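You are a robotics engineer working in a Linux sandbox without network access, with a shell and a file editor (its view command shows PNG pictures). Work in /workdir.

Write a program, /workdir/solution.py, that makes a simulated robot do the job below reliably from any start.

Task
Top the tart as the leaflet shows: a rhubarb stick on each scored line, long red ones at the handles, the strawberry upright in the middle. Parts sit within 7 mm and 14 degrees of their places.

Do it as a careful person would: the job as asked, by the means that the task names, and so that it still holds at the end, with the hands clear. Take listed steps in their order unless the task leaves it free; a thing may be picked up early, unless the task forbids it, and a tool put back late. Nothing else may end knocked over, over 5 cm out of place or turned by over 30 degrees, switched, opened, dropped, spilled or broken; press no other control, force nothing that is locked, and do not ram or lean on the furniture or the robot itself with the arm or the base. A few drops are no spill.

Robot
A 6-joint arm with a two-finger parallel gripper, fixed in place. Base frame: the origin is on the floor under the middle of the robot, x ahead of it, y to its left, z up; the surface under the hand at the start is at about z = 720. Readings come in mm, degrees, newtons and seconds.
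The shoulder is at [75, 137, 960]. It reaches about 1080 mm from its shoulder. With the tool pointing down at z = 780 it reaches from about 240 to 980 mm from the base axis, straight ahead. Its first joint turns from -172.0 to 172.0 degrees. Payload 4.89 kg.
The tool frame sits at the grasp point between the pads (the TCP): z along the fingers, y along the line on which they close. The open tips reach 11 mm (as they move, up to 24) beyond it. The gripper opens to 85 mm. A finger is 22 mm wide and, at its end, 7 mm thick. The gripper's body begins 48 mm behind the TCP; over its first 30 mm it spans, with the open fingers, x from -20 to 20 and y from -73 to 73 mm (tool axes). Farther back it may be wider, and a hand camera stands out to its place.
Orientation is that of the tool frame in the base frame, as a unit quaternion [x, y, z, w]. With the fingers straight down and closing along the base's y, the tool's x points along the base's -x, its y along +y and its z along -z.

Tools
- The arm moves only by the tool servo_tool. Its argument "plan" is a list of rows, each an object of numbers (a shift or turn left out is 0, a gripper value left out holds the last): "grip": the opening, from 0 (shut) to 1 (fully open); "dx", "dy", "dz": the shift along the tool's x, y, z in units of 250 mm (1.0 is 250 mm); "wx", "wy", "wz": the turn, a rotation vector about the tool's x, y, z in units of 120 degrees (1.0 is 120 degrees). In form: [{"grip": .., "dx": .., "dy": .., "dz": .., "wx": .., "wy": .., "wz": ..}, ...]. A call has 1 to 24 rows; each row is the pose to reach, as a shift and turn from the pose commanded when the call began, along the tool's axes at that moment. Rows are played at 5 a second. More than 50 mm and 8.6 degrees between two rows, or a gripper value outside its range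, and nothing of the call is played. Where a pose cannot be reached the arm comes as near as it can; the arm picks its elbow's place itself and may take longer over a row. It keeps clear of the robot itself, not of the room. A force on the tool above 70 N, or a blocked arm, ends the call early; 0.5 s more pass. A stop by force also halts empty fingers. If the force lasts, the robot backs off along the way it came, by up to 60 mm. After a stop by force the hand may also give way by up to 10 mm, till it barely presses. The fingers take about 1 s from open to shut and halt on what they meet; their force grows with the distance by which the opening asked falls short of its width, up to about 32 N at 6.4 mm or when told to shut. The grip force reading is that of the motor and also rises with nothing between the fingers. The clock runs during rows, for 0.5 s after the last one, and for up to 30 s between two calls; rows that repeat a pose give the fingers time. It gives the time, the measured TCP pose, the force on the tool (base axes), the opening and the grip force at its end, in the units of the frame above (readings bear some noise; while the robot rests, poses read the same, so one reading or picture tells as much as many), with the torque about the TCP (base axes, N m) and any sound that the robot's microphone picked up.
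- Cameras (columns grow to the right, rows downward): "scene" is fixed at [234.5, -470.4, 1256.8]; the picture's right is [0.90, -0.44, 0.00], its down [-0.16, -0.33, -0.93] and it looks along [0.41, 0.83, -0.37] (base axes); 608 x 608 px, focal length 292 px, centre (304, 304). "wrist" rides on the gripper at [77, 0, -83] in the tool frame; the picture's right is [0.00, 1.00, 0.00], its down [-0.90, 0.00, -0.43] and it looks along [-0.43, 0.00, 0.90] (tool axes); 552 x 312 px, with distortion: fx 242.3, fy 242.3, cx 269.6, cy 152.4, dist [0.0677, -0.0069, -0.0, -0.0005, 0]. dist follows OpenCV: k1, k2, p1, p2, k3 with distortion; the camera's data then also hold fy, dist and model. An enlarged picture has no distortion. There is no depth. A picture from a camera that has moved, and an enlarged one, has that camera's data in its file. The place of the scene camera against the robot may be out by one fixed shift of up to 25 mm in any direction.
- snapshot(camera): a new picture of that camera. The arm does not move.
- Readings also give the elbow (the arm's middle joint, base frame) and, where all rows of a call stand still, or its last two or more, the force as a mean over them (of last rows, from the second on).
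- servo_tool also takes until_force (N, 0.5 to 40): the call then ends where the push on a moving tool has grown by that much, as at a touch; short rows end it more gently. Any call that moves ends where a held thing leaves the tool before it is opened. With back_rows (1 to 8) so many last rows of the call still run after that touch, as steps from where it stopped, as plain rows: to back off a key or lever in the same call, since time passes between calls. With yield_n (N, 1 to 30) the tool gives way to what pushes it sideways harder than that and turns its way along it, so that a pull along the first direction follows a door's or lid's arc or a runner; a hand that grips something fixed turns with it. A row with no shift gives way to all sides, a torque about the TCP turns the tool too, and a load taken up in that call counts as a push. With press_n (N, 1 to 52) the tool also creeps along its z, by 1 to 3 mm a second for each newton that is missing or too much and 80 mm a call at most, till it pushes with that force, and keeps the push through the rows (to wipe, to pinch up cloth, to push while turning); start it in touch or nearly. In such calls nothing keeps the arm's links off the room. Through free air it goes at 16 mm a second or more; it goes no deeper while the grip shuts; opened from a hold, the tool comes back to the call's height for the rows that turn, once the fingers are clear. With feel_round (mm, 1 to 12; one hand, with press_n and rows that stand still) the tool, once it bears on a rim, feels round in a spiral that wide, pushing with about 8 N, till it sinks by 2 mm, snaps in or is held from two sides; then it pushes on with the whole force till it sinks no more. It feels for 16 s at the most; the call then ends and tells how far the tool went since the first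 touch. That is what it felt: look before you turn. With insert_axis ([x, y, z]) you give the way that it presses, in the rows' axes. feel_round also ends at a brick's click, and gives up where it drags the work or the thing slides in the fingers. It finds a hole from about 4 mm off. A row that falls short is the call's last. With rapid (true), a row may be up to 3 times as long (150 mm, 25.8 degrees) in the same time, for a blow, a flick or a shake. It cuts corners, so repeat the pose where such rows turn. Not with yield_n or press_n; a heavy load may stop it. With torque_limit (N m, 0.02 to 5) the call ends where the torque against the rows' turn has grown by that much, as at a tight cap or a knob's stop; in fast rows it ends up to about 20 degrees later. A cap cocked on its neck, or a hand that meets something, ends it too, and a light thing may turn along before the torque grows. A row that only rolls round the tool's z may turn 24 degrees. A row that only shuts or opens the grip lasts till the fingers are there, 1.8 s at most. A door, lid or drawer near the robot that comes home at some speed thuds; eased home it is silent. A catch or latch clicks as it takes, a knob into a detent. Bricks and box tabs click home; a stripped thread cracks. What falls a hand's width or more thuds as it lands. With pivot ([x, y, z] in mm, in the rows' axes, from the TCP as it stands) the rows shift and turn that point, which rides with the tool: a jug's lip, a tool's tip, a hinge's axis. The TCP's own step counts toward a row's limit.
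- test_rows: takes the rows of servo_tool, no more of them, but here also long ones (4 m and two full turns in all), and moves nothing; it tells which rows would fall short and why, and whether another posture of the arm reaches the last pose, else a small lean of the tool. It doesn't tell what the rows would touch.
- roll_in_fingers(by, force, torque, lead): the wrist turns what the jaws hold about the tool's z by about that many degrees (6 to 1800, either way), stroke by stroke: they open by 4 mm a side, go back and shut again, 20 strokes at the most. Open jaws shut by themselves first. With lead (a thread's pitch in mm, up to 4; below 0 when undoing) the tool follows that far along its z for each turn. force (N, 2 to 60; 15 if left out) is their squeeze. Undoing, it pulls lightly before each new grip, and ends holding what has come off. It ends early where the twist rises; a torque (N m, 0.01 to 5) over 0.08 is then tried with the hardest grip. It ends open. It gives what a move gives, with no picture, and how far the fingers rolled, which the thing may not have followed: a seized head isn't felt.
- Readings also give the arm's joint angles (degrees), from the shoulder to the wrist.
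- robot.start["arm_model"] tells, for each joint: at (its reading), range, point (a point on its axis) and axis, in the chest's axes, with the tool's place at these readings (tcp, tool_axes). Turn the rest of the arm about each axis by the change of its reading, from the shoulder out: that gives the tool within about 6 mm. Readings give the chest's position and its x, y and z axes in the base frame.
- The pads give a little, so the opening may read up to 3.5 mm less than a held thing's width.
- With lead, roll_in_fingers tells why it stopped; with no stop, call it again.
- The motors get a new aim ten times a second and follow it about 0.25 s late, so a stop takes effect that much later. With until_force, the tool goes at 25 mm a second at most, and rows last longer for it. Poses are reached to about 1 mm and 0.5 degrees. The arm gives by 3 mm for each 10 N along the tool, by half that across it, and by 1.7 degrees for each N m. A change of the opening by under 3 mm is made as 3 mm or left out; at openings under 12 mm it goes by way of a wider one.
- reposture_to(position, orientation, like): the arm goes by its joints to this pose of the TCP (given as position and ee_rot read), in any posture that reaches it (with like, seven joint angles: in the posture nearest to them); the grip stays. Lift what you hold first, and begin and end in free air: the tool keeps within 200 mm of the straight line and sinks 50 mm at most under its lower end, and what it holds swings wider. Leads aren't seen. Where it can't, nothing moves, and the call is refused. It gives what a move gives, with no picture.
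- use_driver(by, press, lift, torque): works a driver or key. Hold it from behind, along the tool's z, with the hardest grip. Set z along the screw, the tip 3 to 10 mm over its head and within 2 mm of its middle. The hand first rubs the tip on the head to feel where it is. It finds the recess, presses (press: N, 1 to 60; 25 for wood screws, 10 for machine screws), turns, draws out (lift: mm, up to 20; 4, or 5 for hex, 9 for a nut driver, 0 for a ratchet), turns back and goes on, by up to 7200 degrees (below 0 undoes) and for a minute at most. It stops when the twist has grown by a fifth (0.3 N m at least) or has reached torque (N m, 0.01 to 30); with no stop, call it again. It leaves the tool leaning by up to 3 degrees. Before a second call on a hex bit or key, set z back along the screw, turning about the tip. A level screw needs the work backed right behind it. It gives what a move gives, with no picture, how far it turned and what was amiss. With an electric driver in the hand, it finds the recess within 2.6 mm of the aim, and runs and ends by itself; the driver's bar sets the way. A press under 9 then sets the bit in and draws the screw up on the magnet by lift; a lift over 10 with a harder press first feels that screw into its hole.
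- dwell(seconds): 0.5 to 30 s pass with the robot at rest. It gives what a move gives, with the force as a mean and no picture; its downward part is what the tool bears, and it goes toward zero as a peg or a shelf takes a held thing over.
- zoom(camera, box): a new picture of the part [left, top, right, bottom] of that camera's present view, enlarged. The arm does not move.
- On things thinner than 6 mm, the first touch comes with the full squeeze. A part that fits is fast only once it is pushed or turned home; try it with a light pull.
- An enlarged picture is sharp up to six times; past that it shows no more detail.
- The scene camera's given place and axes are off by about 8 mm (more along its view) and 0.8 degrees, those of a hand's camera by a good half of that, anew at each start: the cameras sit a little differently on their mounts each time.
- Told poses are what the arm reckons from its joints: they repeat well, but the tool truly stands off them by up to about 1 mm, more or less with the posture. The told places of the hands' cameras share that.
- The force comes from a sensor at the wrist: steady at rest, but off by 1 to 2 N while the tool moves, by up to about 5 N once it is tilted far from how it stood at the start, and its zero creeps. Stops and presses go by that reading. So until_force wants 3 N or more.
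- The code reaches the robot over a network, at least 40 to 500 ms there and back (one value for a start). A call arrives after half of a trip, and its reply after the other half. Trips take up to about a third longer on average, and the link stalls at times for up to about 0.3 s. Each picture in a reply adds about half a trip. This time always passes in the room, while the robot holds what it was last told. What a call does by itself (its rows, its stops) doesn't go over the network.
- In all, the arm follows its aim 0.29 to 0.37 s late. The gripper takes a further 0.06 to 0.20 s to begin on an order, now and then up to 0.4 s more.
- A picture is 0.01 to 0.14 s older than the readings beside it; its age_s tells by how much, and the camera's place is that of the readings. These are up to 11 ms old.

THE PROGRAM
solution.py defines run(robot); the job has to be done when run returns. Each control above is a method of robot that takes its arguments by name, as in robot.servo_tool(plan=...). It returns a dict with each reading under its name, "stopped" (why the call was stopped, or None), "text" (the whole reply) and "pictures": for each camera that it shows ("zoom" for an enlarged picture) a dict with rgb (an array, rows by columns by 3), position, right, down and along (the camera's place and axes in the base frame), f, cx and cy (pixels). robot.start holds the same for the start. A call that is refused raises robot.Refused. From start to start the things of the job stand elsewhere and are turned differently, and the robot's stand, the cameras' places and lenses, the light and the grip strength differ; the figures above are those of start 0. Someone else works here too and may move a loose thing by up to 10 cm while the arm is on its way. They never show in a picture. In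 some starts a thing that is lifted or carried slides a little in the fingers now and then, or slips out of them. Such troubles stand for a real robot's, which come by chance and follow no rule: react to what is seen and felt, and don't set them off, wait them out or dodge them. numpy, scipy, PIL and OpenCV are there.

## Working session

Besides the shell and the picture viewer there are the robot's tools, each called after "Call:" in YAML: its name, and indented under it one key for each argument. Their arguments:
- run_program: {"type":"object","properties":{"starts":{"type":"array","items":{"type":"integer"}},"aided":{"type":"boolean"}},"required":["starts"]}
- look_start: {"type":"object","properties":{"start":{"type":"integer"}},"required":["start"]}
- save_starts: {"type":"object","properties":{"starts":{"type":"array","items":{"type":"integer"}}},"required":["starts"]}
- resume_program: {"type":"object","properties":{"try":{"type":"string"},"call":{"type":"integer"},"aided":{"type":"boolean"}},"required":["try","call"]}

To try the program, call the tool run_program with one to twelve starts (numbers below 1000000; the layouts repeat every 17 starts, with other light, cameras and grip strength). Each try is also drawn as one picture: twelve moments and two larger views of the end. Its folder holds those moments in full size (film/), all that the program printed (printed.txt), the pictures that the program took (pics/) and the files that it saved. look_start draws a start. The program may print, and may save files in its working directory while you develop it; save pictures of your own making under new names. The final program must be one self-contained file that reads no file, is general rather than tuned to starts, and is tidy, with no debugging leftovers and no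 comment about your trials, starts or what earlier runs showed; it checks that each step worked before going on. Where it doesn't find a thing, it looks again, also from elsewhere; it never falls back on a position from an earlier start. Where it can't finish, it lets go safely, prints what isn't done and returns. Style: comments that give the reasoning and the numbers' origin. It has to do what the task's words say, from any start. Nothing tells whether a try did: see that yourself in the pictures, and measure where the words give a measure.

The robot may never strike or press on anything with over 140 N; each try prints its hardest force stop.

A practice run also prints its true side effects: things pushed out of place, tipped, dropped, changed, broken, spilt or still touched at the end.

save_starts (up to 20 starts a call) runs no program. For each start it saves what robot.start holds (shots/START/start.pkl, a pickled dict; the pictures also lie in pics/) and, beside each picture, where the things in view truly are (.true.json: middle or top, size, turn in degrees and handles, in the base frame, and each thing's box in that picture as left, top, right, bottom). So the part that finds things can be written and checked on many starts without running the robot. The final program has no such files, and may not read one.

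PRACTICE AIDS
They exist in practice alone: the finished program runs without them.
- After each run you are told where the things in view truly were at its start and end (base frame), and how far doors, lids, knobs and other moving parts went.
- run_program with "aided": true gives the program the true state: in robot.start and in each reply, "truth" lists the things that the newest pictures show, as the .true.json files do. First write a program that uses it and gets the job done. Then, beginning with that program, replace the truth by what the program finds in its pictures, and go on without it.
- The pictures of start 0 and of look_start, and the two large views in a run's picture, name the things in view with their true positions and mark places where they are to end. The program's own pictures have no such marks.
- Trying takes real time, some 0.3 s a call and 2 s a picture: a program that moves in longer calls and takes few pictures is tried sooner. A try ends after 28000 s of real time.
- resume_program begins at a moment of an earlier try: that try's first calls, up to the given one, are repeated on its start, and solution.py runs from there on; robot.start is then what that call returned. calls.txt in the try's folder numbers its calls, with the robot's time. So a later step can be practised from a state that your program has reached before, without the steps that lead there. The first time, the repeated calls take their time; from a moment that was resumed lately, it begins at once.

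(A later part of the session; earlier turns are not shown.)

View /workdir/tmp/a.png

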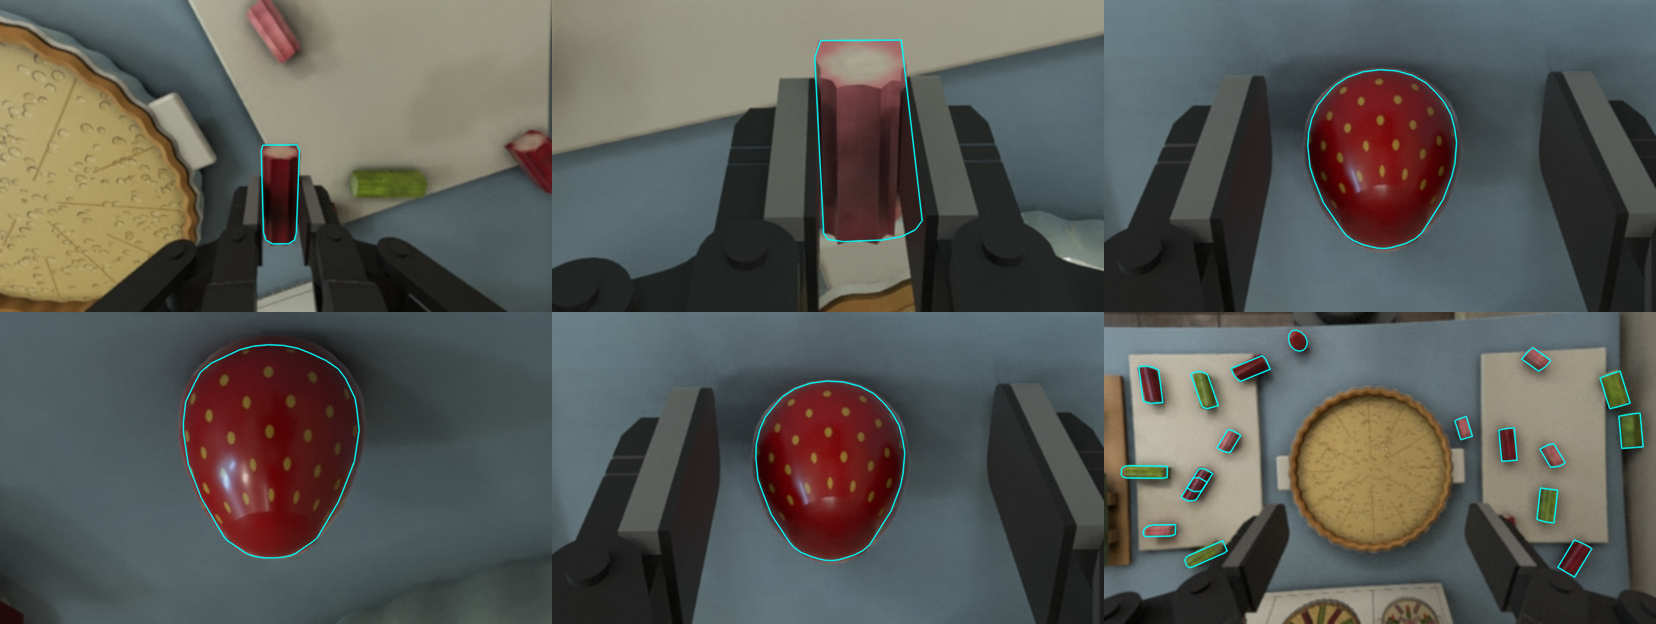

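```bash
cd /workdir && ls -la . src runs && cat build.sh dev.py && cat src/00_head.py src/10_camera.py src/20_arm.py
```

```text
.:
total 104
drwxr-xr-x  9 agent agent  4096 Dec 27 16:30 .
drwxr-xr-x 22 root  root   4096 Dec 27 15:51 ..
drwxr-xr-x  2 agent agent  4096 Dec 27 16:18 __pycache__
-rwxr-xr-x  1 agent agent   130 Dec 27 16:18 build.sh
-rw-r--r--  1 agent agent   291 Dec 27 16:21 dev.py
-rw-r--r--  1 agent agent  2896 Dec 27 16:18 ex1.py
-rw-r--r--  1 agent agent  1519 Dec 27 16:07 explore_base.py
-rw-r--r--  1 agent agent   582 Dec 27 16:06 mont.py
drwxr-xr-x  2 agent agent  4096 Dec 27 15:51 pics
drwxr-xr-x 11 agent agent  4096 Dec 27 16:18 runs
-rw-r--r--  1 agent agent   739 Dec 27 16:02 sheet.py
drwxr-xr-x 36 agent agent  4096 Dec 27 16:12 shots
-rw-r--r--  1 agent agent 13466 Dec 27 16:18 solution.py
drwxr-xr-x  2 agent agent  4096 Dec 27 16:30 src
drwxr-xr-x  3 agent agent  4096 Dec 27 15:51 start0
-rw-r--r--  1 agent agent   839 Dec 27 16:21 t_cal.py
-rw-r--r--  1 agent agent  1657 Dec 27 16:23 t_col.py
-rw-r--r--  1 agent agent  1658 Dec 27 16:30 t_fit.py
-rw-r--r--  1 agent agent   801 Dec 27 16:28 t_hand.py
-rw-r--r--  1 agent agent  1712 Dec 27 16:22 t_rad.py
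-rw-r--r--  1 agent agent  1307 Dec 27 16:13 t_scene.py
drwxr-xr-x  2 agent agent  4096 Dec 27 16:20 tmp
-rw-r--r--  1 agent agent   852 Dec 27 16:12 xs.py

runs:
total 44
drwxr-xr-x 11 agent agent 4096 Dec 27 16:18 .
drwxr-xr-x  9 agent agent 4096 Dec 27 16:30 ..
drwxr-xr-x  3 agent agent 4096 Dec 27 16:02 002_start1
drwxr-xr-x  4 agent agent 4096 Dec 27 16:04 003_start5
drwxr-xr-x  4 agent agent 4096 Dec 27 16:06 004_start5
drwxr-xr-x  4 agent agent 4096 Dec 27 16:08 005_start0
drwxr-xr-x  4 agent agent 4096 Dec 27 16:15 007_start11
drwxr-xr-x  4 agent agent 4096 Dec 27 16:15 007_start13
drwxr-xr-x  4 agent agent 4096 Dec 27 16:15 007_start15
drwxr-xr-x  4 agent agent 4096 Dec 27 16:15 007_start3
drwxr-xr-x  4 agent agent 4096 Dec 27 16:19 008_start15

src:
total 52
drwxr-xr-x 2 agent agent 4096 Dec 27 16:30 .
drwxr-xr-x 9 agent agent 4096 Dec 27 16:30 ..
-rw-r--r-- 1 agent agent  269 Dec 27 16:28 00_head.py
-rw-r--r-- 1 agent agent 4437 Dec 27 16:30 10_camera.py
-rw-r--r-- 1 agent agent 7185 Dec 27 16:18 20_arm.py
-rw-r--r-- 1 agent agent 2254 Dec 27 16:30 25_hand.py
-rw-r--r-- 1 agent agent 6996 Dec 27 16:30 30_tart.py
-rw-r--r-- 1 agent agent 9428 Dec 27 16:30 40_parts.py
#!/bin/bash
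# usage: build.sh file...   (concatenates into solution.py)
cat "$@" > solution.py; python3 -m py_compile solution.py
import glob,json,pickle,time,sys,os
for f in sorted(glob.glob('/workdir/src/[0-8]*.py')): exec(compile(open(f).read(),f,'exec'))
def load(f):
    j=json.load(open(f[:-4]+'.json')); j['rgb']=cv2.imread(f)[...,::-1]; return View(j)
np.set_printoptions(precision=2,suppress=True,linewidth=160)
from copy import copy
from functools import cached_property, lru_cache
from itertools import combinations, product

import cv2
import numpy as np
from scipy import ndimage
from scipy.optimize import least_squares, minimize
from scipy.spatial.transform import Rotation

# --------------------------------------------------------------------------- pictures

class View:
    """A picture with its camera.

    `fingers` are the convex pieces of the hand that stand in the picture. `fix` is the
    camera's mounting error, a shift (mm) and a rotation vector in its own axes, and `cast`
    its colour cast; both are measured once the tart has been found."""

    def __init__(self, picture, fingers=(), fix=None, cast=(0, 0)):
        self.picture, self.fingers, self.fix, self.cast = picture, fingers, fix, cast
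        self.rgb = np.ascontiguousarray(picture["rgb"])
        self.height, self.width = self.rgb.shape[:2]
        self.f = np.array([picture["f"], picture.get("fy", picture["f"])], float)
        self.centre = np.array([picture["cx"], picture["cy"]], float)
        self.dist = picture.get("dist")
        told = np.column_stack([picture["right"], picture["down"], picture["along"]])
        self.axes = Rotation.from_matrix(told).as_matrix()
        self.position = np.array(picture["position"], float)
        if fix is not None:
            self.position = self.position + self.axes @ fix[:3]
            self.axes = self.axes @ Rotation.from_rotvec(fix[3:]).as_matrix()

    def corrected(self, fix, cast=(0, 0)):
        return View(self.picture, self.fingers, fix, cast)

    @cached_property
    def colour(self):
        """log(R/G), log(G/B) and log brightness. Shade leaves the first two alone and a
        colour cast only adds a constant to them."""
        logs = np.log(cv2.GaussianBlur(self.rgb.astype(np.float32), (0, 0), 0.7) + 6)
        return (logs[..., 0] - logs[..., 1] - np.float32(self.cast[0]),
                logs[..., 1] - logs[..., 2] - np.float32(self.cast[1]), logs.mean(-1))

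    @cached_property
    def clear(self):
        """The pixels that the fingers don't hide. They are some 100 mm from the lens, and
        may seem 8 mm off their place until the mounting error is known."""
        hidden = np.zeros((self.height, self.width), np.uint8)
        margin = int((8 if self.fix is None else 1.2) * self.f[0] / 100) + 1
        for corners in self.fingers:
            hull = cv2.convexHull(np.round(self.project(corners)).astype(np.int32))
            cv2.fillConvexPoly(hidden, hull, 1)
            cv2.polylines(hidden, [hull], True, 1, 2 * margin)
        return hidden == 0

    def _lens(self, xy):
        k1, k2, p1, p2, k3 = self.dist
        x, y = xy[..., 0], xy[..., 1]
        r2 = np.minimum(x * x + y * y, 4.0)   # the polynomial folds back far outside the picture
        radial = 1 + r2 * (k1 + r2 * (k2 + r2 * k3))
        return np.stack([x * radial + 2 * p1 * x * y + p2 * (r2 + 2 * x * x),
                         y * radial + p1 * (r2 + 2 * y * y) + 2 * p2 * x * y], -1)

    def project(self, points):
        """Array coordinates (column, row) of points; far off the picture if behind it."""
        local = (np.asarray(points, float) - self.position) @ self.axes
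        xy = local[..., :2] / np.maximum(local[..., 2:], 1e-3)
        if self.dist is not None:
            xy = self._lens(xy)
        return xy * self.f + self.centre - 0.5

    def rays(self, pixels):
        seen = (np.asarray(pixels, float) + 0.5 - self.centre) / self.f
        xy = seen
        if self.dist is not None:
            for _ in range(8):
                xy = xy + seen - self._lens(xy)
        return np.concatenate([xy, np.ones_like(xy[..., :1])], -1) @ self.axes.T

    def on_plane(self, pixels, z):
        """Where the pixels' rays meet the level plane at height z."""
        rays = self.rays(pixels)
        return self.position + rays * ((z - self.position[2]) / np.minimum(rays[..., 2:], -1e-3))

    def sample(self, image, points):
        """`image` (same size as the picture) read at a 2-d array of points; 0 outside."""
        uv = np.clip(self.project(points), -9, 9999).astype(np.float32)
        return cv2.remap(np.asarray(image, np.float32), uv[..., 0], uv[..., 1], cv2.INTER_LINEAR)


def level_grid(centre, half, cell, z):
    """Points of a square level grid; rows run along y, columns along x."""
    steps = np.arange(-half, half + cell / 2, cell)
    x, y = np.meshgrid(centre[0] + steps, centre[1] + steps)
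    return np.stack([x, y, np.full_like(x, z)], -1)


def disc(radius):
    steps = np.arange(-int(radius), int(radius) + 1)
    return (np.hypot(*np.meshgrid(steps, steps)) <= radius + 0.25).astype(np.uint8)
# --------------------------------------------------------------------------- the arm

UP = np.array([0.0, 0.0, 1.0])
TOOL_DOWN = np.diag([-1.0, 1.0, -1.0])      # fingers down, camera looking towards +x
FULL_OPENING = 85.0


def unit(v):
    return np.asarray(v, float) / max(np.linalg.norm(v), 1e-9)


def heading(degrees):
    return np.array([np.cos(np.radians(degrees)), np.sin(np.radians(degrees)), 0.0])


def bearing(v):
    return np.degrees(np.arctan2(v[1], v[0]))


def wrap(degrees, period=360.0):
    return (degrees + period / 2) % period - period / 2


def turn(axis, degrees):
    return Rotation.from_rotvec(unit(axis) * np.radians(degrees)).as_matrix()


def angle_between(a, b):
    return np.degrees(np.arccos(np.clip(unit(a) @ unit(b), -1, 1)))


def tool_axes(yaw, pitch=0.0):
    """The camera looks towards `yaw`; a positive pitch makes it look more steeply down."""
    return turn(UP, yaw) @ TOOL_DOWN @ turn([0, 1, 0], pitch)


class Pose:
    """A place and axes (as columns). `a * b` is b, given in a's frame, in the frame of a."""

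    def __init__(self, p, axes):
        self.p, self.axes = np.array(p, float), np.array(axes, float)

    def __mul__(self, other):
        return Pose(self.apply(other.p), self.axes @ other.axes)

    def inverse(self):
        return Pose(-self.p @ self.axes, self.axes.T)

    def apply(self, points):
        return np.asarray(points, float) @ self.axes.T + self.p

    def shifted(self, by):
        return Pose(self.p + by, self.axes)

    def at_height(self, z):
        return Pose([self.p[0], self.p[1], z], self.axes)


def tip_reach(opening):
    """How far the fingertips stand beyond the TCP: 11 mm open, 24 mm shut, on the arc
    of the 57 mm finger links."""
    return np.sqrt(57.15 ** 2 - (opening / 2 - 5.4) ** 2) - 32.8


class Arm:
    """Moves the tool between poses of the base frame and knows what it can reach."""

    def __init__(self, robot):
        self.robot = robot
        self.reading = robot.start
        self.aim = self.pose
        self.asked_opening = robot.start["opening"]
        # Link lengths, from the joints' points: base, shoulder, (unused), elbow, three of the wrist.
        model = robot.start["arm_model"]
        point, axis = np.array(model["point"]), np.array(model["axis"])
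        self.shoulder = point[0] + robot.start["chest position"]
        flat = point - np.outer((point - point[0]) @ axis[1], axis[1])
        self.span = np.linalg.norm(flat[3] - flat[1]) + np.linalg.norm(flat[4] - flat[3])
        self.side_step = (point[5] - point[0]) @ axis[1]
        self.wrist_link = abs((point[6] - point[5]) @ axis[5])
        self.hand_length = abs((np.array(model["tcp"]) - point[5]) @ axis[6])

    @property
    def pose(self):
        return Pose(self.reading["position"], Rotation.from_quat(self.reading["ee_rot"]).as_matrix())

    @property
    def opening(self):
        return self.reading["opening"]

    def azimuth(self, p):
        return bearing(np.asarray(p)[:2] - self.shoulder[:2])

    def wrist(self, pose):
        """For a tool pose: the centres of the wrist's three housings, and whether the
        arm gets there in its present posture with some room at every joint."""
        outer = pose.p - self.hand_length * pose.axes[:, 2]
        radius = max(np.linalg.norm((outer - self.shoulder)[:2]), self.side_step + 1)
        left = heading(self.azimuth(outer) - np.degrees(np.arcsin(self.side_step / radius)) + 90)
        back = np.cross(left, pose.axes[:, 2])
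        middle = outer + self.wrist_link * unit(back)
        inner = middle - self.side_step * left
        roll = np.degrees(np.arctan2(back @ pose.axes[:, 1], back @ pose.axes[:, 0]))
        stretch = np.linalg.norm(inner - self.shoulder)
        # A stretched elbow and a wrist with its outer axes in line are singular.
        fine = 330 < stretch < self.span - 15 and abs(roll) < 166 and np.linalg.norm(back) > 0.4
        return np.array([outer, middle, inner]), fine

    def _swing_and_roll(self, pose):
        down = pose.axes[:, 2]
        swing = unit(np.cross(-UP, down)) * np.radians(angle_between(-UP, down))
        level = Rotation.from_rotvec(-swing).as_matrix() @ pose.axes
        azimuth = self.azimuth(pose.p)
        # The last joint's dead zone lies half a turn from the arm's own plane, which
        # runs about 12 degrees to the right of the tool.
        return swing, azimuth - 12 + wrap(bearing(-level[:, 0]) - azimuth + 12)

    def line(self, start, end, step=40.0, step_angle=7.5):
        """Poses along the straight way, easing in and out. The tool rolls the way round
        that keeps the last joint within its range."""
        (swing0, yaw0), (swing1, yaw1) = self._swing_and_roll(start), self._swing_and_roll(end)
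        angle = np.hypot(yaw1 - yaw0, np.degrees(np.linalg.norm(swing1 - swing0))) * 1.1
        steps = max(np.linalg.norm(end.p - start.p) / step, angle / step_angle)
        if steps < 0.005:
            return [end]
        speeds = np.array([0.5] + [1.0] * int(np.ceil(max(steps - 0.8, 0))) + [0.3])
        return [Pose(start.p + t * (end.p - start.p),
                     Rotation.from_rotvec(swing0 + t * (swing1 - swing0)).as_matrix()
                     @ tool_axes(yaw0 + t * (yaw1 - yaw0)))
                for t in np.cumsum(speeds) / speeds.sum()]

    def through(self, poses, start=None, **steps):
        path = []
        for pose in poses:
            path += self.line(path[-1] if path else start or self.aim, pose, **steps)
        return path

    def play(self, path, opening=None, **options):
        """Plays a path, 24 rows a call. Returns False if it was stopped or fell short."""
        if opening is not None:
            self.asked_opening = opening
        for first in range(0, len(path), 24):
            rows, part = [], path[first:first + 24]
            for pose in part:
                step = self.aim.inverse() * pose
                values = np.r_[step.p / 250, Rotation.from_matrix(step.axes).as_rotvec(degrees=True) / 120]
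                rows.append(dict(zip(("dx", "dy", "dz", "wx", "wy", "wz"), map(float, values))))
                if opening is not None:
                    rows[-1]["grip"] = float(np.clip(opening / FULL_OPENING, 0, 1))
            self.reading = self.robot.servo_tool(plan=rows, **options)
            self.aim = part[-1]
            error = self.aim.inverse() * self.pose
            miss = max(np.linalg.norm(error.p), 2 * np.degrees(Rotation.from_matrix(error.axes).magnitude()))
            if self.reading["stopped"] or miss > 2.5:
                self.aim = self.pose          # the robot, too, goes on from where it got to
            if self.reading["stopped"] or miss > 6:
                return False
        return True

    def move(self, *poses, opening=None, **steps):
        return self.play(self.through(poses, **steps), opening)

    def feel(self, pose, step, force=3.0):
        """Goes straight to `pose` in rows of `step` mm. Returns True if it met something."""
        return not self.play(self.line(self.aim, pose, step=step), until_force=force)

    def set_opening(self, opening):
        self.play([self.aim] * 2, opening)
```

```bash
cd /workdir && cat src/25_hand.py src/30_tart.py
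```

```text
# --------------------------------------------------------------------------- the hand's shape

CAMERA_IN_TOOL = np.array([77.0, 0.0, -83.0])


def finger_sections(opening):
    """Cross-sections (z, inner y, outer y, half thickness in x) of one finger with its
    links, from the tip back to the gripper's body."""
    tip, gap = tip_reach(opening), opening / 2
    knuckle = 64 + 9 * opening / FULL_OPENING
    return np.array([(tip, gap, gap + 7, 11), (tip - 9, gap, gap + 8, 11), (tip - 14, gap, gap + 13, 11),
                     (tip - 38, gap, gap + 16, 12), (tip - 50, gap, gap + 31, 17),
                     (-48, 0.8 * gap, knuckle, 20), (-78, 0, knuckle, 20)])


def section_corners(section, side):
    z, inner, outer, half = section
    return np.array([(x, side * y, z) for x in (-half, half) for y in (inner, outer)])


def ring(radius, z, count=20):
    return np.array([radius * heading(a) + z * UP for a in np.arange(0, 360, 360 / count)])


@lru_cache(maxsize=None)
def hand_points(opening):
    """Points on the surface of the hand, in the tool frame."""
    sections = finger_sections(opening)
    points = []
    for a, b in zip(sections, sections[1:]):
        for z, inner, outer, half in np.linspace(a, b, int((a[0] - b[0]) / 8) + 1, endpoint=False):
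            ys = (inner, (inner + outer) / 2, outer)
            points += [(x, side * y, z) for x in np.linspace(-half, half, 5) for y in ys for side in (1, -1)]
    camera = CAMERA_IN_TOOL + 22 * np.array([unit(d) for d in product((-1, 0, 1), repeat=3)])
    box = list(product((-40, -62), (-20, 0, 20), (-85, -110, -135)))       # opposite the camera
    body = [ring(40, z) for z in (-78, -100, -125)] + [ring(45, z) for z in (-150, -175, -200)]
    return np.vstack([points, camera, box, *body])


# The three housings of the wrist count as balls of this radius.
WRIST_BALL = 66 * np.array([unit(d) for d in product((-1, 0, 1), repeat=3)])


def finger_hulls(pose, opening):
    """The corners of the convex pieces of both fingers, as far as the camera sees them."""
    sections = finger_sections(opening)
    return [pose.apply(np.vstack([section_corners(a, side), section_corners(b, side)]))
            for a, b in zip(sections, sections[1:-1]) for side in (1, -1)]
# --------------------------------------------------------------------------- the tart

FILLING_DEPTH = 22.0      # the filling's top above the table
FILLING_COLOUR = (0.16, 0.50)
CRUST_RADII, CRUST_HEIGHT = (111.0, 129.0), 12.0       # height above the filling
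TEXTURE_CELL = 0.5


def masked_blur(image, mask, sigma):
    mask = mask.astype(np.float32)
    return cv2.GaussianBlur(image * mask, (0, 0), sigma) / (cv2.GaussianBlur(mask, (0, 0), sigma) + 1e-3)


def tart_candidates(view, z, centre, half):
    """Places that look like an even yellow disc with a cool-coloured ring round it, best first."""
    cell = 5
    grid = level_grid(centre, half, cell, z)
    a, b = view.sample(view.colour[0], grid), view.sample(view.colour[1], grid)
    seen = view.sample(view.clear, grid) > 0.99
    yellow = b - 0.7 * np.abs(a - FILLING_COLOUR[0])
    radius = np.linalg.norm(level_grid((0, 0), 180, cell, 0), axis=-1)

    def mean(image, area):
        kernel = area.astype(np.float32) / area.sum()
        total, share = (cv2.filter2D(np.float32(i), -1, kernel, borderType=cv2.BORDER_CONSTANT)
                        for i in (image * seen, seen))
        return total / np.maximum(share, 0.3), share

    inside, share = mean(yellow, radius < 95)
    spread = np.sqrt(np.maximum(mean(yellow ** 2, radius < 95)[0] - inside ** 2, 0))
    around = mean(a + b, (radius > 145) & (radius < 175))[0]
    score = np.where(share > 0.5, inside - spread - 0.6 * around, -9)
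    places = []
    while score.max() > 0.2 and len(places) < 3:
        places.append(grid.reshape(-1, 3)[score.argmax()])
        score[np.linalg.norm(grid - places[-1], axis=-1) < 150] = -9
    return places


def filling_texture(view, points):
    """The filling's fine pattern (bubbles, scored lines) at `points`, and where filling is seen."""
    a, b, brightness = view.colour
    filling = view.clear & (b > 0.35) & (a > -0.03) & (a < 0.33) & (b > 1.7 * a)
    filling = cv2.morphologyEx(filling.astype(np.uint8), cv2.MORPH_CLOSE, np.ones((3, 3)))
    filling = cv2.erode(filling, np.ones((5, 5)))
    seen = view.sample(filling, points) > 0.99
    brightness = view.sample(brightness, points)
    fine = masked_blur(brightness, seen, 0.8) - masked_blur(brightness, seen, 3 / TEXTURE_CELL)
    return np.clip(fine, -0.08, 0.08) * seen, seen


def best_shift(image, patch):
    """Where `patch` fits best in the larger `image`: mm from the middle, and the correlation."""
    score = np.nan_to_num(cv2.matchTemplate(image, patch, cv2.TM_CCORR_NORMED))
    row, column = np.unravel_index(score[1:-1, 1:-1].argmax(), np.subtract(score.shape, 2))
    near = score[row:row + 3, column:column + 3]
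    peak = [index + 1 + np.clip((c - a) / max(2 * (2 * b - a - c), 1e-9), -1, 1)
            for index, (a, b, c) in ((column, near[1]), (row, near[:, 1]))]
    return (peak - (np.array(score.shape[::-1]) - 1) / 2) * TEXTURE_CELL, float(near[1, 1])


def calibrate(views, centre):
    """The hand camera's mounting error and the filling's height, such that the filling's
    pattern falls on the same places in all views. Returns (fix, z, rms in mm) or None."""
    x = np.r_[np.zeros(6), centre[2]]
    for search in (50, 8):                                   # cells, for the first and the second pass
        cams = [view.corrected(x[:6]) for view in views]
        grid = level_grid(centre, 130, TEXTURE_CELL, x[6])
        maps = [filling_texture(cam, grid) for cam in cams]
        pairs = []
        for i, j in combinations(range(len(cams)), 2):
            shift, _ = best_shift(np.pad(maps[j][0], search), maps[i][0])
            dx, dy = np.round(shift / TEXTURE_CELL).astype(int)
            here, there = [], []
            for row, column in product(range(100, 421, 40), repeat=2):
                a = np.s_[row - 30:row + 30, column - 30:column + 30]
                b = np.s_[row + dy - 40:row + dy + 40, column + dx - 40:column + dx + 40]
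                if min(maps[i][1][a].mean(), maps[j][1][b].mean()) > 0.85:
                    step, score = best_shift(maps[j][0][b], maps[i][0][a])
                    if score > 0.45:
                        here.append(grid[row, column])
                        there.append(grid[row + dy, column + dx] + np.r_[step, 0])
            if here:
                pairs.append((i, j, cams[i].project(here), cams[j].project(there)))
        if len({i for pair in pairs for i in pair[:2]}) < len(views):
            return None

        def misfit(x):
            cams = [view.corrected(x[:6]) for view in views]
            gaps = [(cams[i].on_plane(a, x[6]) - cams[j].on_plane(b, x[6]))[:, :2] for i, j, a, b in pairs]
            # The mounting is known to be off by some 5 mm and half a degree at most.
            return np.r_[np.concatenate(gaps).ravel(), x[:3] / 5, x[3:6] / 0.01]

        fit = least_squares(misfit, x, loss="soft_l1", f_scale=0.5, x_scale=[1, 1, 1, .003, .003, .003, 1])
        x = fit.x
    return x[:6], x[6], float(np.sqrt(np.mean(fit.fun[:-6] ** 2)))


def read_scored_lines(view, centre):
    """The tart's frame (origin in the middle, x towards a handle) from its twelve lines, or None."""
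    grid = level_grid(centre, 140, TEXTURE_CELL, centre[2])
    texture, _ = filling_texture(view, grid)
    darkness = -cv2.GaussianBlur(texture, (0, 0), 1.0)

    def lines(angle, outer, inner):
        # All twelve lines run from 57.5 to 107.5 mm; every second one has an inner line, 21 to 53 mm.
        spokes = [(30 * k, np.arange(58, 106, 0.5), outer) for k in range(12)]
        spokes += [(30 + 60 * k, np.arange(22, 52, 0.5), inner) for k in range(6)]
        return np.concatenate([np.outer(radii, heading(angle + a)[:2]) for a, radii, use in spokes if use])

    def contrast(x, outer=True, inner=True):
        cells = (lines(x[2], outer, inner) + x[:2] + 140) / TEXTURE_CELL
        return ndimage.map_coordinates(darkness, cells.T[::-1], order=1).mean()

    trials = []
    for angle in np.arange(0, 60, 0.75):
        patch = np.zeros((441, 441), np.float32)
        patch[tuple(np.round(lines(angle, True, True) / TEXTURE_CELL + 220).astype(int).T[::-1])] = 1
        guess = np.r_[best_shift(darkness, patch)[0], angle]
        trials.append((contrast(guess), guess))
    score, guess = max(trials, key=lambda trial: trial[0])
    x = minimize(lambda x: -contrast(x) / score, guess, method="Nelder-Mead",
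                 options={"initial_simplex": guess + np.vstack([np.zeros(3), 0.4 * np.eye(3)])}).x
    if score < 1.25 * np.median([trial[0] for trial in trials]):
        return None
    middle = centre + np.r_[x[:2], 0]

    # The white handles stand out from 128 to 146 mm, a little above the filling, on a short line.
    r, w = np.meshgrid(np.r_[-141:-131:2, 133:143:2], np.arange(-18, 19, 3))
    tabs = np.stack([r, w, np.full(r.shape, 5)], -1)
    frames = [Pose(middle, turn(UP, x[2] + 30 * k)) for k in range(6)]
    return max(frames, key=lambda frame: np.percentile(view.sample(view.colour[2], frame.apply(tabs)), 20))
```

```bash
cd /workdir && cat src/40_parts.py t_fit.py ex1.py; cat mont.py; nproc; free -g
```

```text
# --------------------------------------------------------------------------- the parts

def stick_corners(length, width):
    """A prism along x: flat underside, widest half way up, ribbed back."""
    half_section = [(0.94, -7.85), (1.0, -0.6), (0.835, 5.2), (0.45, 7.85)]
    return np.array([(end * length / 2, side * y * width / 2, z)
                     for end in (1, -1) for side in (1, -1) for y, z in half_section])


def berry_corners():
    """It stands on its cut end, tip up."""
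    profile = [(8.5, 0), (11.8, 2.6), (13.2, 6), (13.5, 9.5), (12.7, 14.5), (10.6, 20), (7.2, 26), (4.2, 28.3), (1, 29)]
    return np.vstack([ring(radius, z - 14.5, 24) for radius, z in profile])


CORNERS = {"strawberry": berry_corners(), "pink": stick_corners(32, 15.6),
           "red": stick_corners(50, 18.5), "green": stick_corners(50, 18.5)}
SIZE = {kind: np.ptp(corners, axis=0) for kind, corners in CORNERS.items()}


class Part:
    """A stick or the strawberry. Its frame lies in its middle, x along a stick, z up."""

    def __init__(self, kind, pose, quality=0.0):
        self.kind, self.pose, self.quality = kind, pose, quality
        self.placed = False
        self.failures = 0

    @property
    def corners(self):
        return self.pose.apply(CORNERS[self.kind])


def redness(view):
    # Table, boards, wood and pastry all lie near a = b / 2; pink reads 0.45, red 1.2.
    return view.colour[0] - 0.5 * view.colour[1]


def skin(view, kind):
    """Positive on the skin of that kind of part; zero about half way through its blurred edge."""
    a, b, _ = view.colour
    if kind == "green":
        return np.minimum(b - 2.2 * a - 0.62, 2 * (b - 0.38))
    return redness(view) - (0.22 if kind == "pink" else 0.33)


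def silhouette(view, kind, pose):
    """The corners on the part's outline in the picture, in order: in space and as pixels."""
    corners = pose.apply(CORNERS[kind])
    pixels = view.project(corners)
    order = cv2.convexHull(pixels.astype(np.float32), returnPoints=False).ravel()
    return corners[order], pixels[order]


def in_full_view(view, kind, pose):
    pixels = np.round(silhouette(view, kind, pose)[1]).astype(int)
    if pixels.min() < 2 or (pixels >= [view.width - 2, view.height - 2]).any():
        return False
    return view.clear[pixels[:, 1], pixels[:, 0]].mean() > 0.8


def best_template(view, mask, kind, point, reach):
    """The level pose within `reach` mm of `point` whose silhouette covers most of `mask`
    and has least of it in a 3 mm band around. Returns (score, pose)."""
    scale = view.f[0] / max((point - view.position) @ view.axes[:, 2], 30)     # pixels per mm
    shrink = 1.2 / scale
    half, slack = 52, int(1.2 * reach)
    corner = view.project(point) * shrink - half
    to_window = np.float32([[shrink, 0, slack - corner[0]], [0, shrink, slack - corner[1]]])
    window = cv2.warpAffine(mask.astype(np.float32), to_window, (2 * (half + slack),) * 2)
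    best = (-1.0, None)
    for yaw in [0] if kind == "strawberry" else range(0, 180, 12):
        pose = Pose(point, turn(UP, yaw))
        inside = np.zeros((2 * half, 2 * half), np.uint8)
        outline = (silhouette(view, kind, pose)[1] * shrink - corner) * 16
        cv2.fillConvexPoly(inside, np.round(outline).astype(np.int32), 1, shift=4)
        band = cv2.dilate(inside, disc(4)) - inside
        template = np.float32(inside / max(inside.sum(), 1) - 0.7 * band / max(band.sum(), 1))
        _, score, _, place = cv2.minMaxLoc(cv2.matchTemplate(window, template, cv2.TM_CCORR))
        if score > best[0]:
            pixel = view.project(point) + (np.array(place) - slack) / shrink
            best = (score, Pose(view.on_plane(pixel, point[2]), pose.axes))
    return best


def spot_parts(view, level):
    """Rough poses of the parts in a picture. `level(point)` is the height of what they lie on."""
    found = []
    for kinds in (("pink", "red", "strawberry"), ("green",)):
        mask = (skin(view, kinds[0]) > 0).astype(np.uint8)
        mask = cv2.morphologyEx(mask, cv2.MORPH_CLOSE, disc(1))
        left = mask.copy()
        for _ in range(40):
            # Start from the thickest spot left, so that parts that touch are taken one by one.
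            depth = cv2.distanceTransform(left, cv2.DIST_L2, 3)
            _, thickest, _, pixel = cv2.minMaxLoc(depth)
            if thickest < 2.5:
                break
            point = view.on_plane(pixel, level(view.on_plane(pixel, level(view.position))) + 8)
            scale = view.f[0] / np.linalg.norm(point - view.position)
            core = np.zeros_like(mask)
            cv2.circle(core, pixel, int(thickest) + 1, 1, -1)
            trials = []
            if 3 < thickest / scale < 30:
                pale = np.median(redness(view)[core > 0]) < 0.68
                for kind in kinds:
                    centre = view.on_plane(pixel, point[2] - 8 + SIZE[kind][2] / 2)
                    score, pose = best_template(view, mask, kind, centre, SIZE[kind][0] / 2 - 4)
                    wrong_shade = kind != "green" and pale != (kind == "pink")
                    trials.append(Part(kind, pose, score - 0.2 * wrong_shade))
            part = max(trials, key=lambda trial: trial.quality, default=None)
            left[core > 0] = 0
            if part and part.quality > 0.45:
                outline = np.round(silhouette(view, part.kind, part.pose)[1]).astype(np.int32)
                cv2.fillConvexPoly(left, outline, 0)
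                cv2.polylines(left, [outline], True, 0, int(5 * scale) + 1)
                twin = any(np.linalg.norm(other.pose.p - part.pose.p) < 10 for other in found)
                if not twin and in_full_view(view, part.kind, part.pose):
                    found.append(part)
    return found


def outline_gaps(view, image, kind, pose, reach):
    """For points all round the model's outline: the point, the outward normal, and how far
    along it (within `reach` mm) the skin ends in the picture; NaN where it doesn't."""
    corners, pixels = silhouette(view, kind, pose)
    ends = np.r_[0, np.cumsum(np.linalg.norm(np.roll(pixels, -1, 0) - pixels, axis=1))]
    where = np.interp((np.arange(100) + 0.5) / 100 * ends[-1], ends, np.arange(len(ends)))
    edges = (np.roll(corners, -1, 0) - corners)[where.astype(int)]
    points = corners[where.astype(int)] + edges * (where % 1)[:, None]
    normals = np.cross(edges, points - view.position)
    normals *= (np.sign(np.sum(normals * (points - pose.p), 1)) / np.linalg.norm(normals, axis=1))[:, None]
    steps = np.linspace(-reach, reach, 41)
    profile = view.sample(image, points[:, None] + normals[:, None] * steps[:, None])
    inner, outer = profile[:, :-1], profile[:, 1:]
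    places = steps[:-1] + (steps[1] - steps[0]) * inner / np.maximum(inner - outer, 1e-6)
    places = np.where((inner > 0) & (outer < 0), places, np.inf)
    gaps = np.take_along_axis(places, np.abs(places).argmin(1)[:, None], 1)[:, 0]
    return points, normals, np.where(np.isfinite(gaps), gaps, np.nan)


def fit_outline(views, kind, start, leeway=(20, 20, 20, 40, 40, 40), frame=np.eye(3)):
    """Moves the part's model until its outline lies on the skin's edge in all views.

    `leeway` is how far it may be off `start`: mm along and degrees about the axes of `frame`.
    Returns the share of the outline that fits, and the pose."""
    images = []
    for view in views:
        # Highlights and seeds leave holes in the skin, whose edges would draw the outline in.
        image = skin(view, kind)
        images.append(np.where(ndimage.binary_fill_holes(image > 0), np.abs(image) + 1e-4, image))
    prior = np.kron(np.eye(2), frame.T) / np.r_[leeway[:3], np.radians(leeway[3:])][:, None]
    pose = start
    for reach in (7, 7, 5, 5, 3.5, 3.5, 2.5, 2.5, 2, 2, 1.5, 1.5, 1.5, 1.5):
        off = np.r_[pose.p - start.p, Rotation.from_matrix(pose.axes @ start.axes.T).as_rotvec()]
        rows, wanted = [prior], [-prior @ off]
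        for view, image in zip(views, images):
            points, normals, gaps = outline_gaps(view, image, kind, pose, reach)
            seen = np.isfinite(gaps)
            weight = 1 / np.hypot(1, gaps[seen] / (0.25 * reach))
            rows.append(weight[:, None] * np.hstack([normals, np.cross(points - pose.p, normals)])[seen])
            wanted.append(weight * gaps[seen])
        step = np.linalg.lstsq(np.vstack(rows), np.concatenate(wanted), rcond=None)[0]
        pose = Pose(pose.p + step[:3], Rotation.from_rotvec(step[3:]).as_matrix() @ pose.axes)
    gaps = np.concatenate([outline_gaps(view, image, kind, pose, 1.5)[2] for view, image in zip(views, images)])
    return float(np.nansum(np.exp(-0.5 * (gaps / 0.5) ** 2)) / len(gaps)), pose


def fit_part(views, kind, start):
    """As fit_outline, but trying every way up in which the part may lie."""
    score, pose = fit_outline(views, kind, start)
    if kind == "strawberry":
        starts = [np.eye(3)] + [turn(heading(yaw), 105) for yaw in range(0, 360, 60)]
    else:
        level = turn(UP, bearing(pose.axes[:, 0])) if abs(pose.axes[2, 0]) > 0.7 else pose.axes
        starts = [level @ turn([1, 0, 0], roll) for roll in range(0, 360, 45)]
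        if score < 0.55:
            starts += [start.axes @ turn([0, 1, 0], pitch) for pitch in (-25, 25, 90)]
    trials = [(score, pose)] + [fit_outline(views, kind, Pose(pose.p, axes)) for axes in starts]
    return sorted(trials, key=lambda trial: -trial[0])
exec(open('dev.py').read())
def draw(v,kind,pose,col=(0,255,255),im=None):
    im=v.rgb.copy() if im is None else im
    cv2.polylines(im,[np.round(silhouette(v,kind,pose)[1]*16).astype('i4')],True,col,1,cv2.LINE_AA,4); return im
def desc(p): return f"{p.p} yaw {bearing(p.axes[:,0]):.1f} pitch {np.degrees(np.arcsin(p.axes[2,0])):.1f} roll {np.degrees(np.arctan2(p.axes[2,1],p.axes[2,2])):.0f}"
if __name__=='__main__':
  out=[]
  fix=np.r_[-4.5,2.6,3.0,np.radians([-.31,-.1,.8])]
  for n,o,k,z in (('037_wrist',18,'red',18.2),('055_zoom',15,'pink',19),('072_zoom',50,'strawberry',12)):
    v=load(f'runs/008_start15/pics/{n}.png')
    Rc=np.array([[0,-.9035,-.4285],[1,0,0],[0,-.4285,.9035]])
    R=v.axes@Rc.T; T=Pose(v.position-R@CAMERA_IN_TOOL,R); v=v.corrected(fix,(-.04,-.02))
    st=T*Pose([0,0,z],TOOL_DOWN)
    t=time.time(); res=fit_part([v],k,st)
    for s,p in res[:4]: print(n,round(s,2),desc(Pose([0,0,0],TOOL_DOWN)*T.inverse()*p))
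    print(time.time()-t); out.append(draw(v,k,res[0][1])[:312])
  V=[load(f'runs/008_start15/pics/{n}.png').corrected(fix,(-.04,-.02)) for n in ('068_zoom','072_zoom')]
  res=fit_part(V,'strawberry',Pose([319,-413,734.5],np.eye(3)))
  for s,p in res[:4]: print(round(s,2),desc(p))
  out+=[draw(v,'strawberry',res[0][1])[:312] for v in V]
  v=load('runs/007_start13/pics/006_wrist.png').corrected(np.r_[-2,3.2,-.7,np.radians([.1,.1,.3])]); im=v.rgb.copy(); t=time.time()
  for p in spot_parts(v,lambda p:726): draw(v,p.kind,p.pose,im=im); print(p.kind,round(p.quality,2),desc(p.pose))
  print(time.time()-t); out.append(im)
  cv2.imwrite('tmp/a.png',np.vstack([np.hstack(out[:3]),np.hstack(out[3:])])[...,::-1])

def run(robot):
    a=Arm(robot)
    def rep(s): r=a.reading; print(s,r['position'],r['opening'],r['grip_force'],r['force'],r['joint angles'][-1],(r['stopped'] or '')[:30])
    def zoom(pt,half):
        p=a.pose; l=p.inverse().apply(pt)-[77,0,-83]
        X,Y,Z=l[1],l@[-.9035,0,-.4285],l@[-.4285,0,.9035]
        u,w=269.6+242.3*X/Z,152.4+242.3*Y/Z;h=242.3*half/Z
        return robot.zoom(camera='wrist',box=[int(max(0,u-h*1.76)),int(max(0,w-h)),int(min(552,u+h*1.76)),int(min(312,w+h))])
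    C=np.array([512,-448,742.]); f=heading(-45); l=heading(45)
    a.move(Pose(C+[0,0,200],tool_axes(45,-45)),opening=0); rep('up')
    for z,d in((800,-100),(800,100),(900,0)):
        p=C+l*330+f*d; p[2]=z
        a.move(Pose(p,tool_axes(45,-45)))
        if z==900: robot.zoom(camera='scene',box=[60,60,360,360])
        a.feel(Pose(p+l*100,tool_axes(45,-45)),3); rep('wall')
        tip=a.pose.apply([[11,0,24.3],[-11,0,24.3]]); print('  wall at',((tip-C)@l).max(),(tip[0]-C)@f)
        a.move(Pose(p,tool_axes(45,-45)))
    # table and board height
    for d in (C-f*170+l*60, C+l*250-f*60):
        a.move(Pose([d[0],d[1],790],tool_axes(-45))); a.move(a.aim.at_height(760)); a.feel(a.aim.at_height(735),0.7); rep('floor')
        a.move(a.aim.at_height(820))
    for c,yaw,w,z0 in (([672,-356,736],112-180,19,728),([369,-607,736],32,16,728)):
        R=tool_axes(yaw)
        a.move(Pose([c[0],c[1],820],R),opening=32)
        a.move(Pose([c[0],c[1],z0+2+24.3],R)); rep('down')
        for o in (w+3,w,w-3,0): a.set_opening(o); rep(f'grip {o}')
        a.move(a.aim.shifted(UP*60)); rep('lift')
        robot.snapshot(camera='wrist'); zoom(a.pose.apply([0,0,18]),28)
        robot.zoom(camera='scene',box=[130,60,430,360])
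        a.move(a.aim.shifted(-UP*56)); a.feel(a.aim.shifted(-UP*10),0.7); rep('set')
        a.set_opening(w+8); rep('open'); a.move(a.aim.shifted(UP*70))
    # strawberry
    a.move(Pose(C+[0,0,200],tool_axes(-45)),opening=85)
    v=View(robot.snapshot(camera='wrist')['pictures']['wrist'])
    a.move(Pose(C+[0,0,200]-f*150,tool_axes(-45,25)))
    v=View(robot.snapshot(camera='wrist')['pictures']['wrist'])
    ch=chroma(v.rgb); n,lab,st,cen=cv2.connectedComponentsWithStats((ch[...,0]>1.0).astype('u1'))
    pts=v.on_plane(cen[1:],733); guess=C-f*160-l*95
    s=pts[np.argmin(np.linalg.norm(pts[:,:2]-guess[:2],axis=1))]; print('berry',s)
    a.move(Pose(s+[0,0,70],tool_axes(-45,-45))); zoom(s,24)
    a.move(Pose(s+[0,0,70],tool_axes(-45,0))); 
    a.move(Pose([s[0],s[1],720+3+23.8],tool_axes(-45,0)),opening=50); zoom(s,28)
    for o in (30,27,24,21,0): a.set_opening(o); rep(f'grip {o}')
    a.move(a.aim.shifted(UP*70)); zoom(a.pose.apply([0,0,12]),28)
    a.move(Pose([C[0],C[1],800],tool_axes(-45,0))); a.move(a.aim.at_height(775)); a.feel(a.aim.at_height(760),0.7); rep('set')
    a.set_opening(38); a.move(a.aim.shifted(UP*70)); robot.snapshot(camera='wrist')
import sys,cv2,numpy as np
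# usage: mont.py out cols scale files...
out,cols,sc=sys.argv[1],int(sys.argv[2]),float(sys.argv[3])
I=[]
for f in sys.argv[4:]:
    i=cv2.imread(f); i=cv2.resize(i,None,fx=sc,fy=sc,interpolation=cv2.INTER_CUBIC if sc>1 else cv2.INTER_AREA)
    cv2.putText(i,f.split('/')[-1][:-4],(4,14),0,0.5,(0,255,255),1); I.append(i)
h=max(i.shape[0] for i in I);w=max(i.shape[1] for i in I)
rows=(len(I)+cols-1)//cols
M=np.zeros((rows*h,cols*w,3),np.uint8)
for k,i in enumerate(I): M[k//cols*h:k//cols*h+i.shape[0],k%cols*w:k%cols*w+i.shape[1]]=i
cv2.imwrite(out,M)
2
               total        used        free      shared  buff/cache   available
Mem:               3           0           3           0           0           3
Swap:              0           0           0
```

```bash
cd /workdir && ls runs/007_start13 runs/007_start13/pics | head -50; python3 mont.py tmp/a.png 3 1 runs/007_start13/pics/*wrist.png; cat start0/pics/000_scene.true.json 2>/dev/null | head -30; ls shots/1 shots/1/pics
```

```text
runs/007_start13:
calls.txt
film
film.png
pics
printed.txt
solution.py

runs/007_start13/pics:
000_scene.json
000_scene.png
000_wrist.json
000_wrist.png
004_wrist.json
004_wrist.png
006_wrist.json
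006_wrist.png
008_wrist.json
008_wrist.png
011_wrist.json
011_wrist.png
013_wrist.json
013_wrist.png
016_wrist.json
016_wrist.png
018_wrist.json
018_wrist.png
021_wrist.json
021_wrist.png
023_wrist.json
023_wrist.png
026_wrist.json
026_wrist.png
028_wrist.json
028_wrist.png
shots/1:
pics
start.pkl

shots/1/pics:
000_scene.json
000_scene.png
000_scene.true.json
000_wrist.json
000_wrist.png
000_wrist.true.json
```

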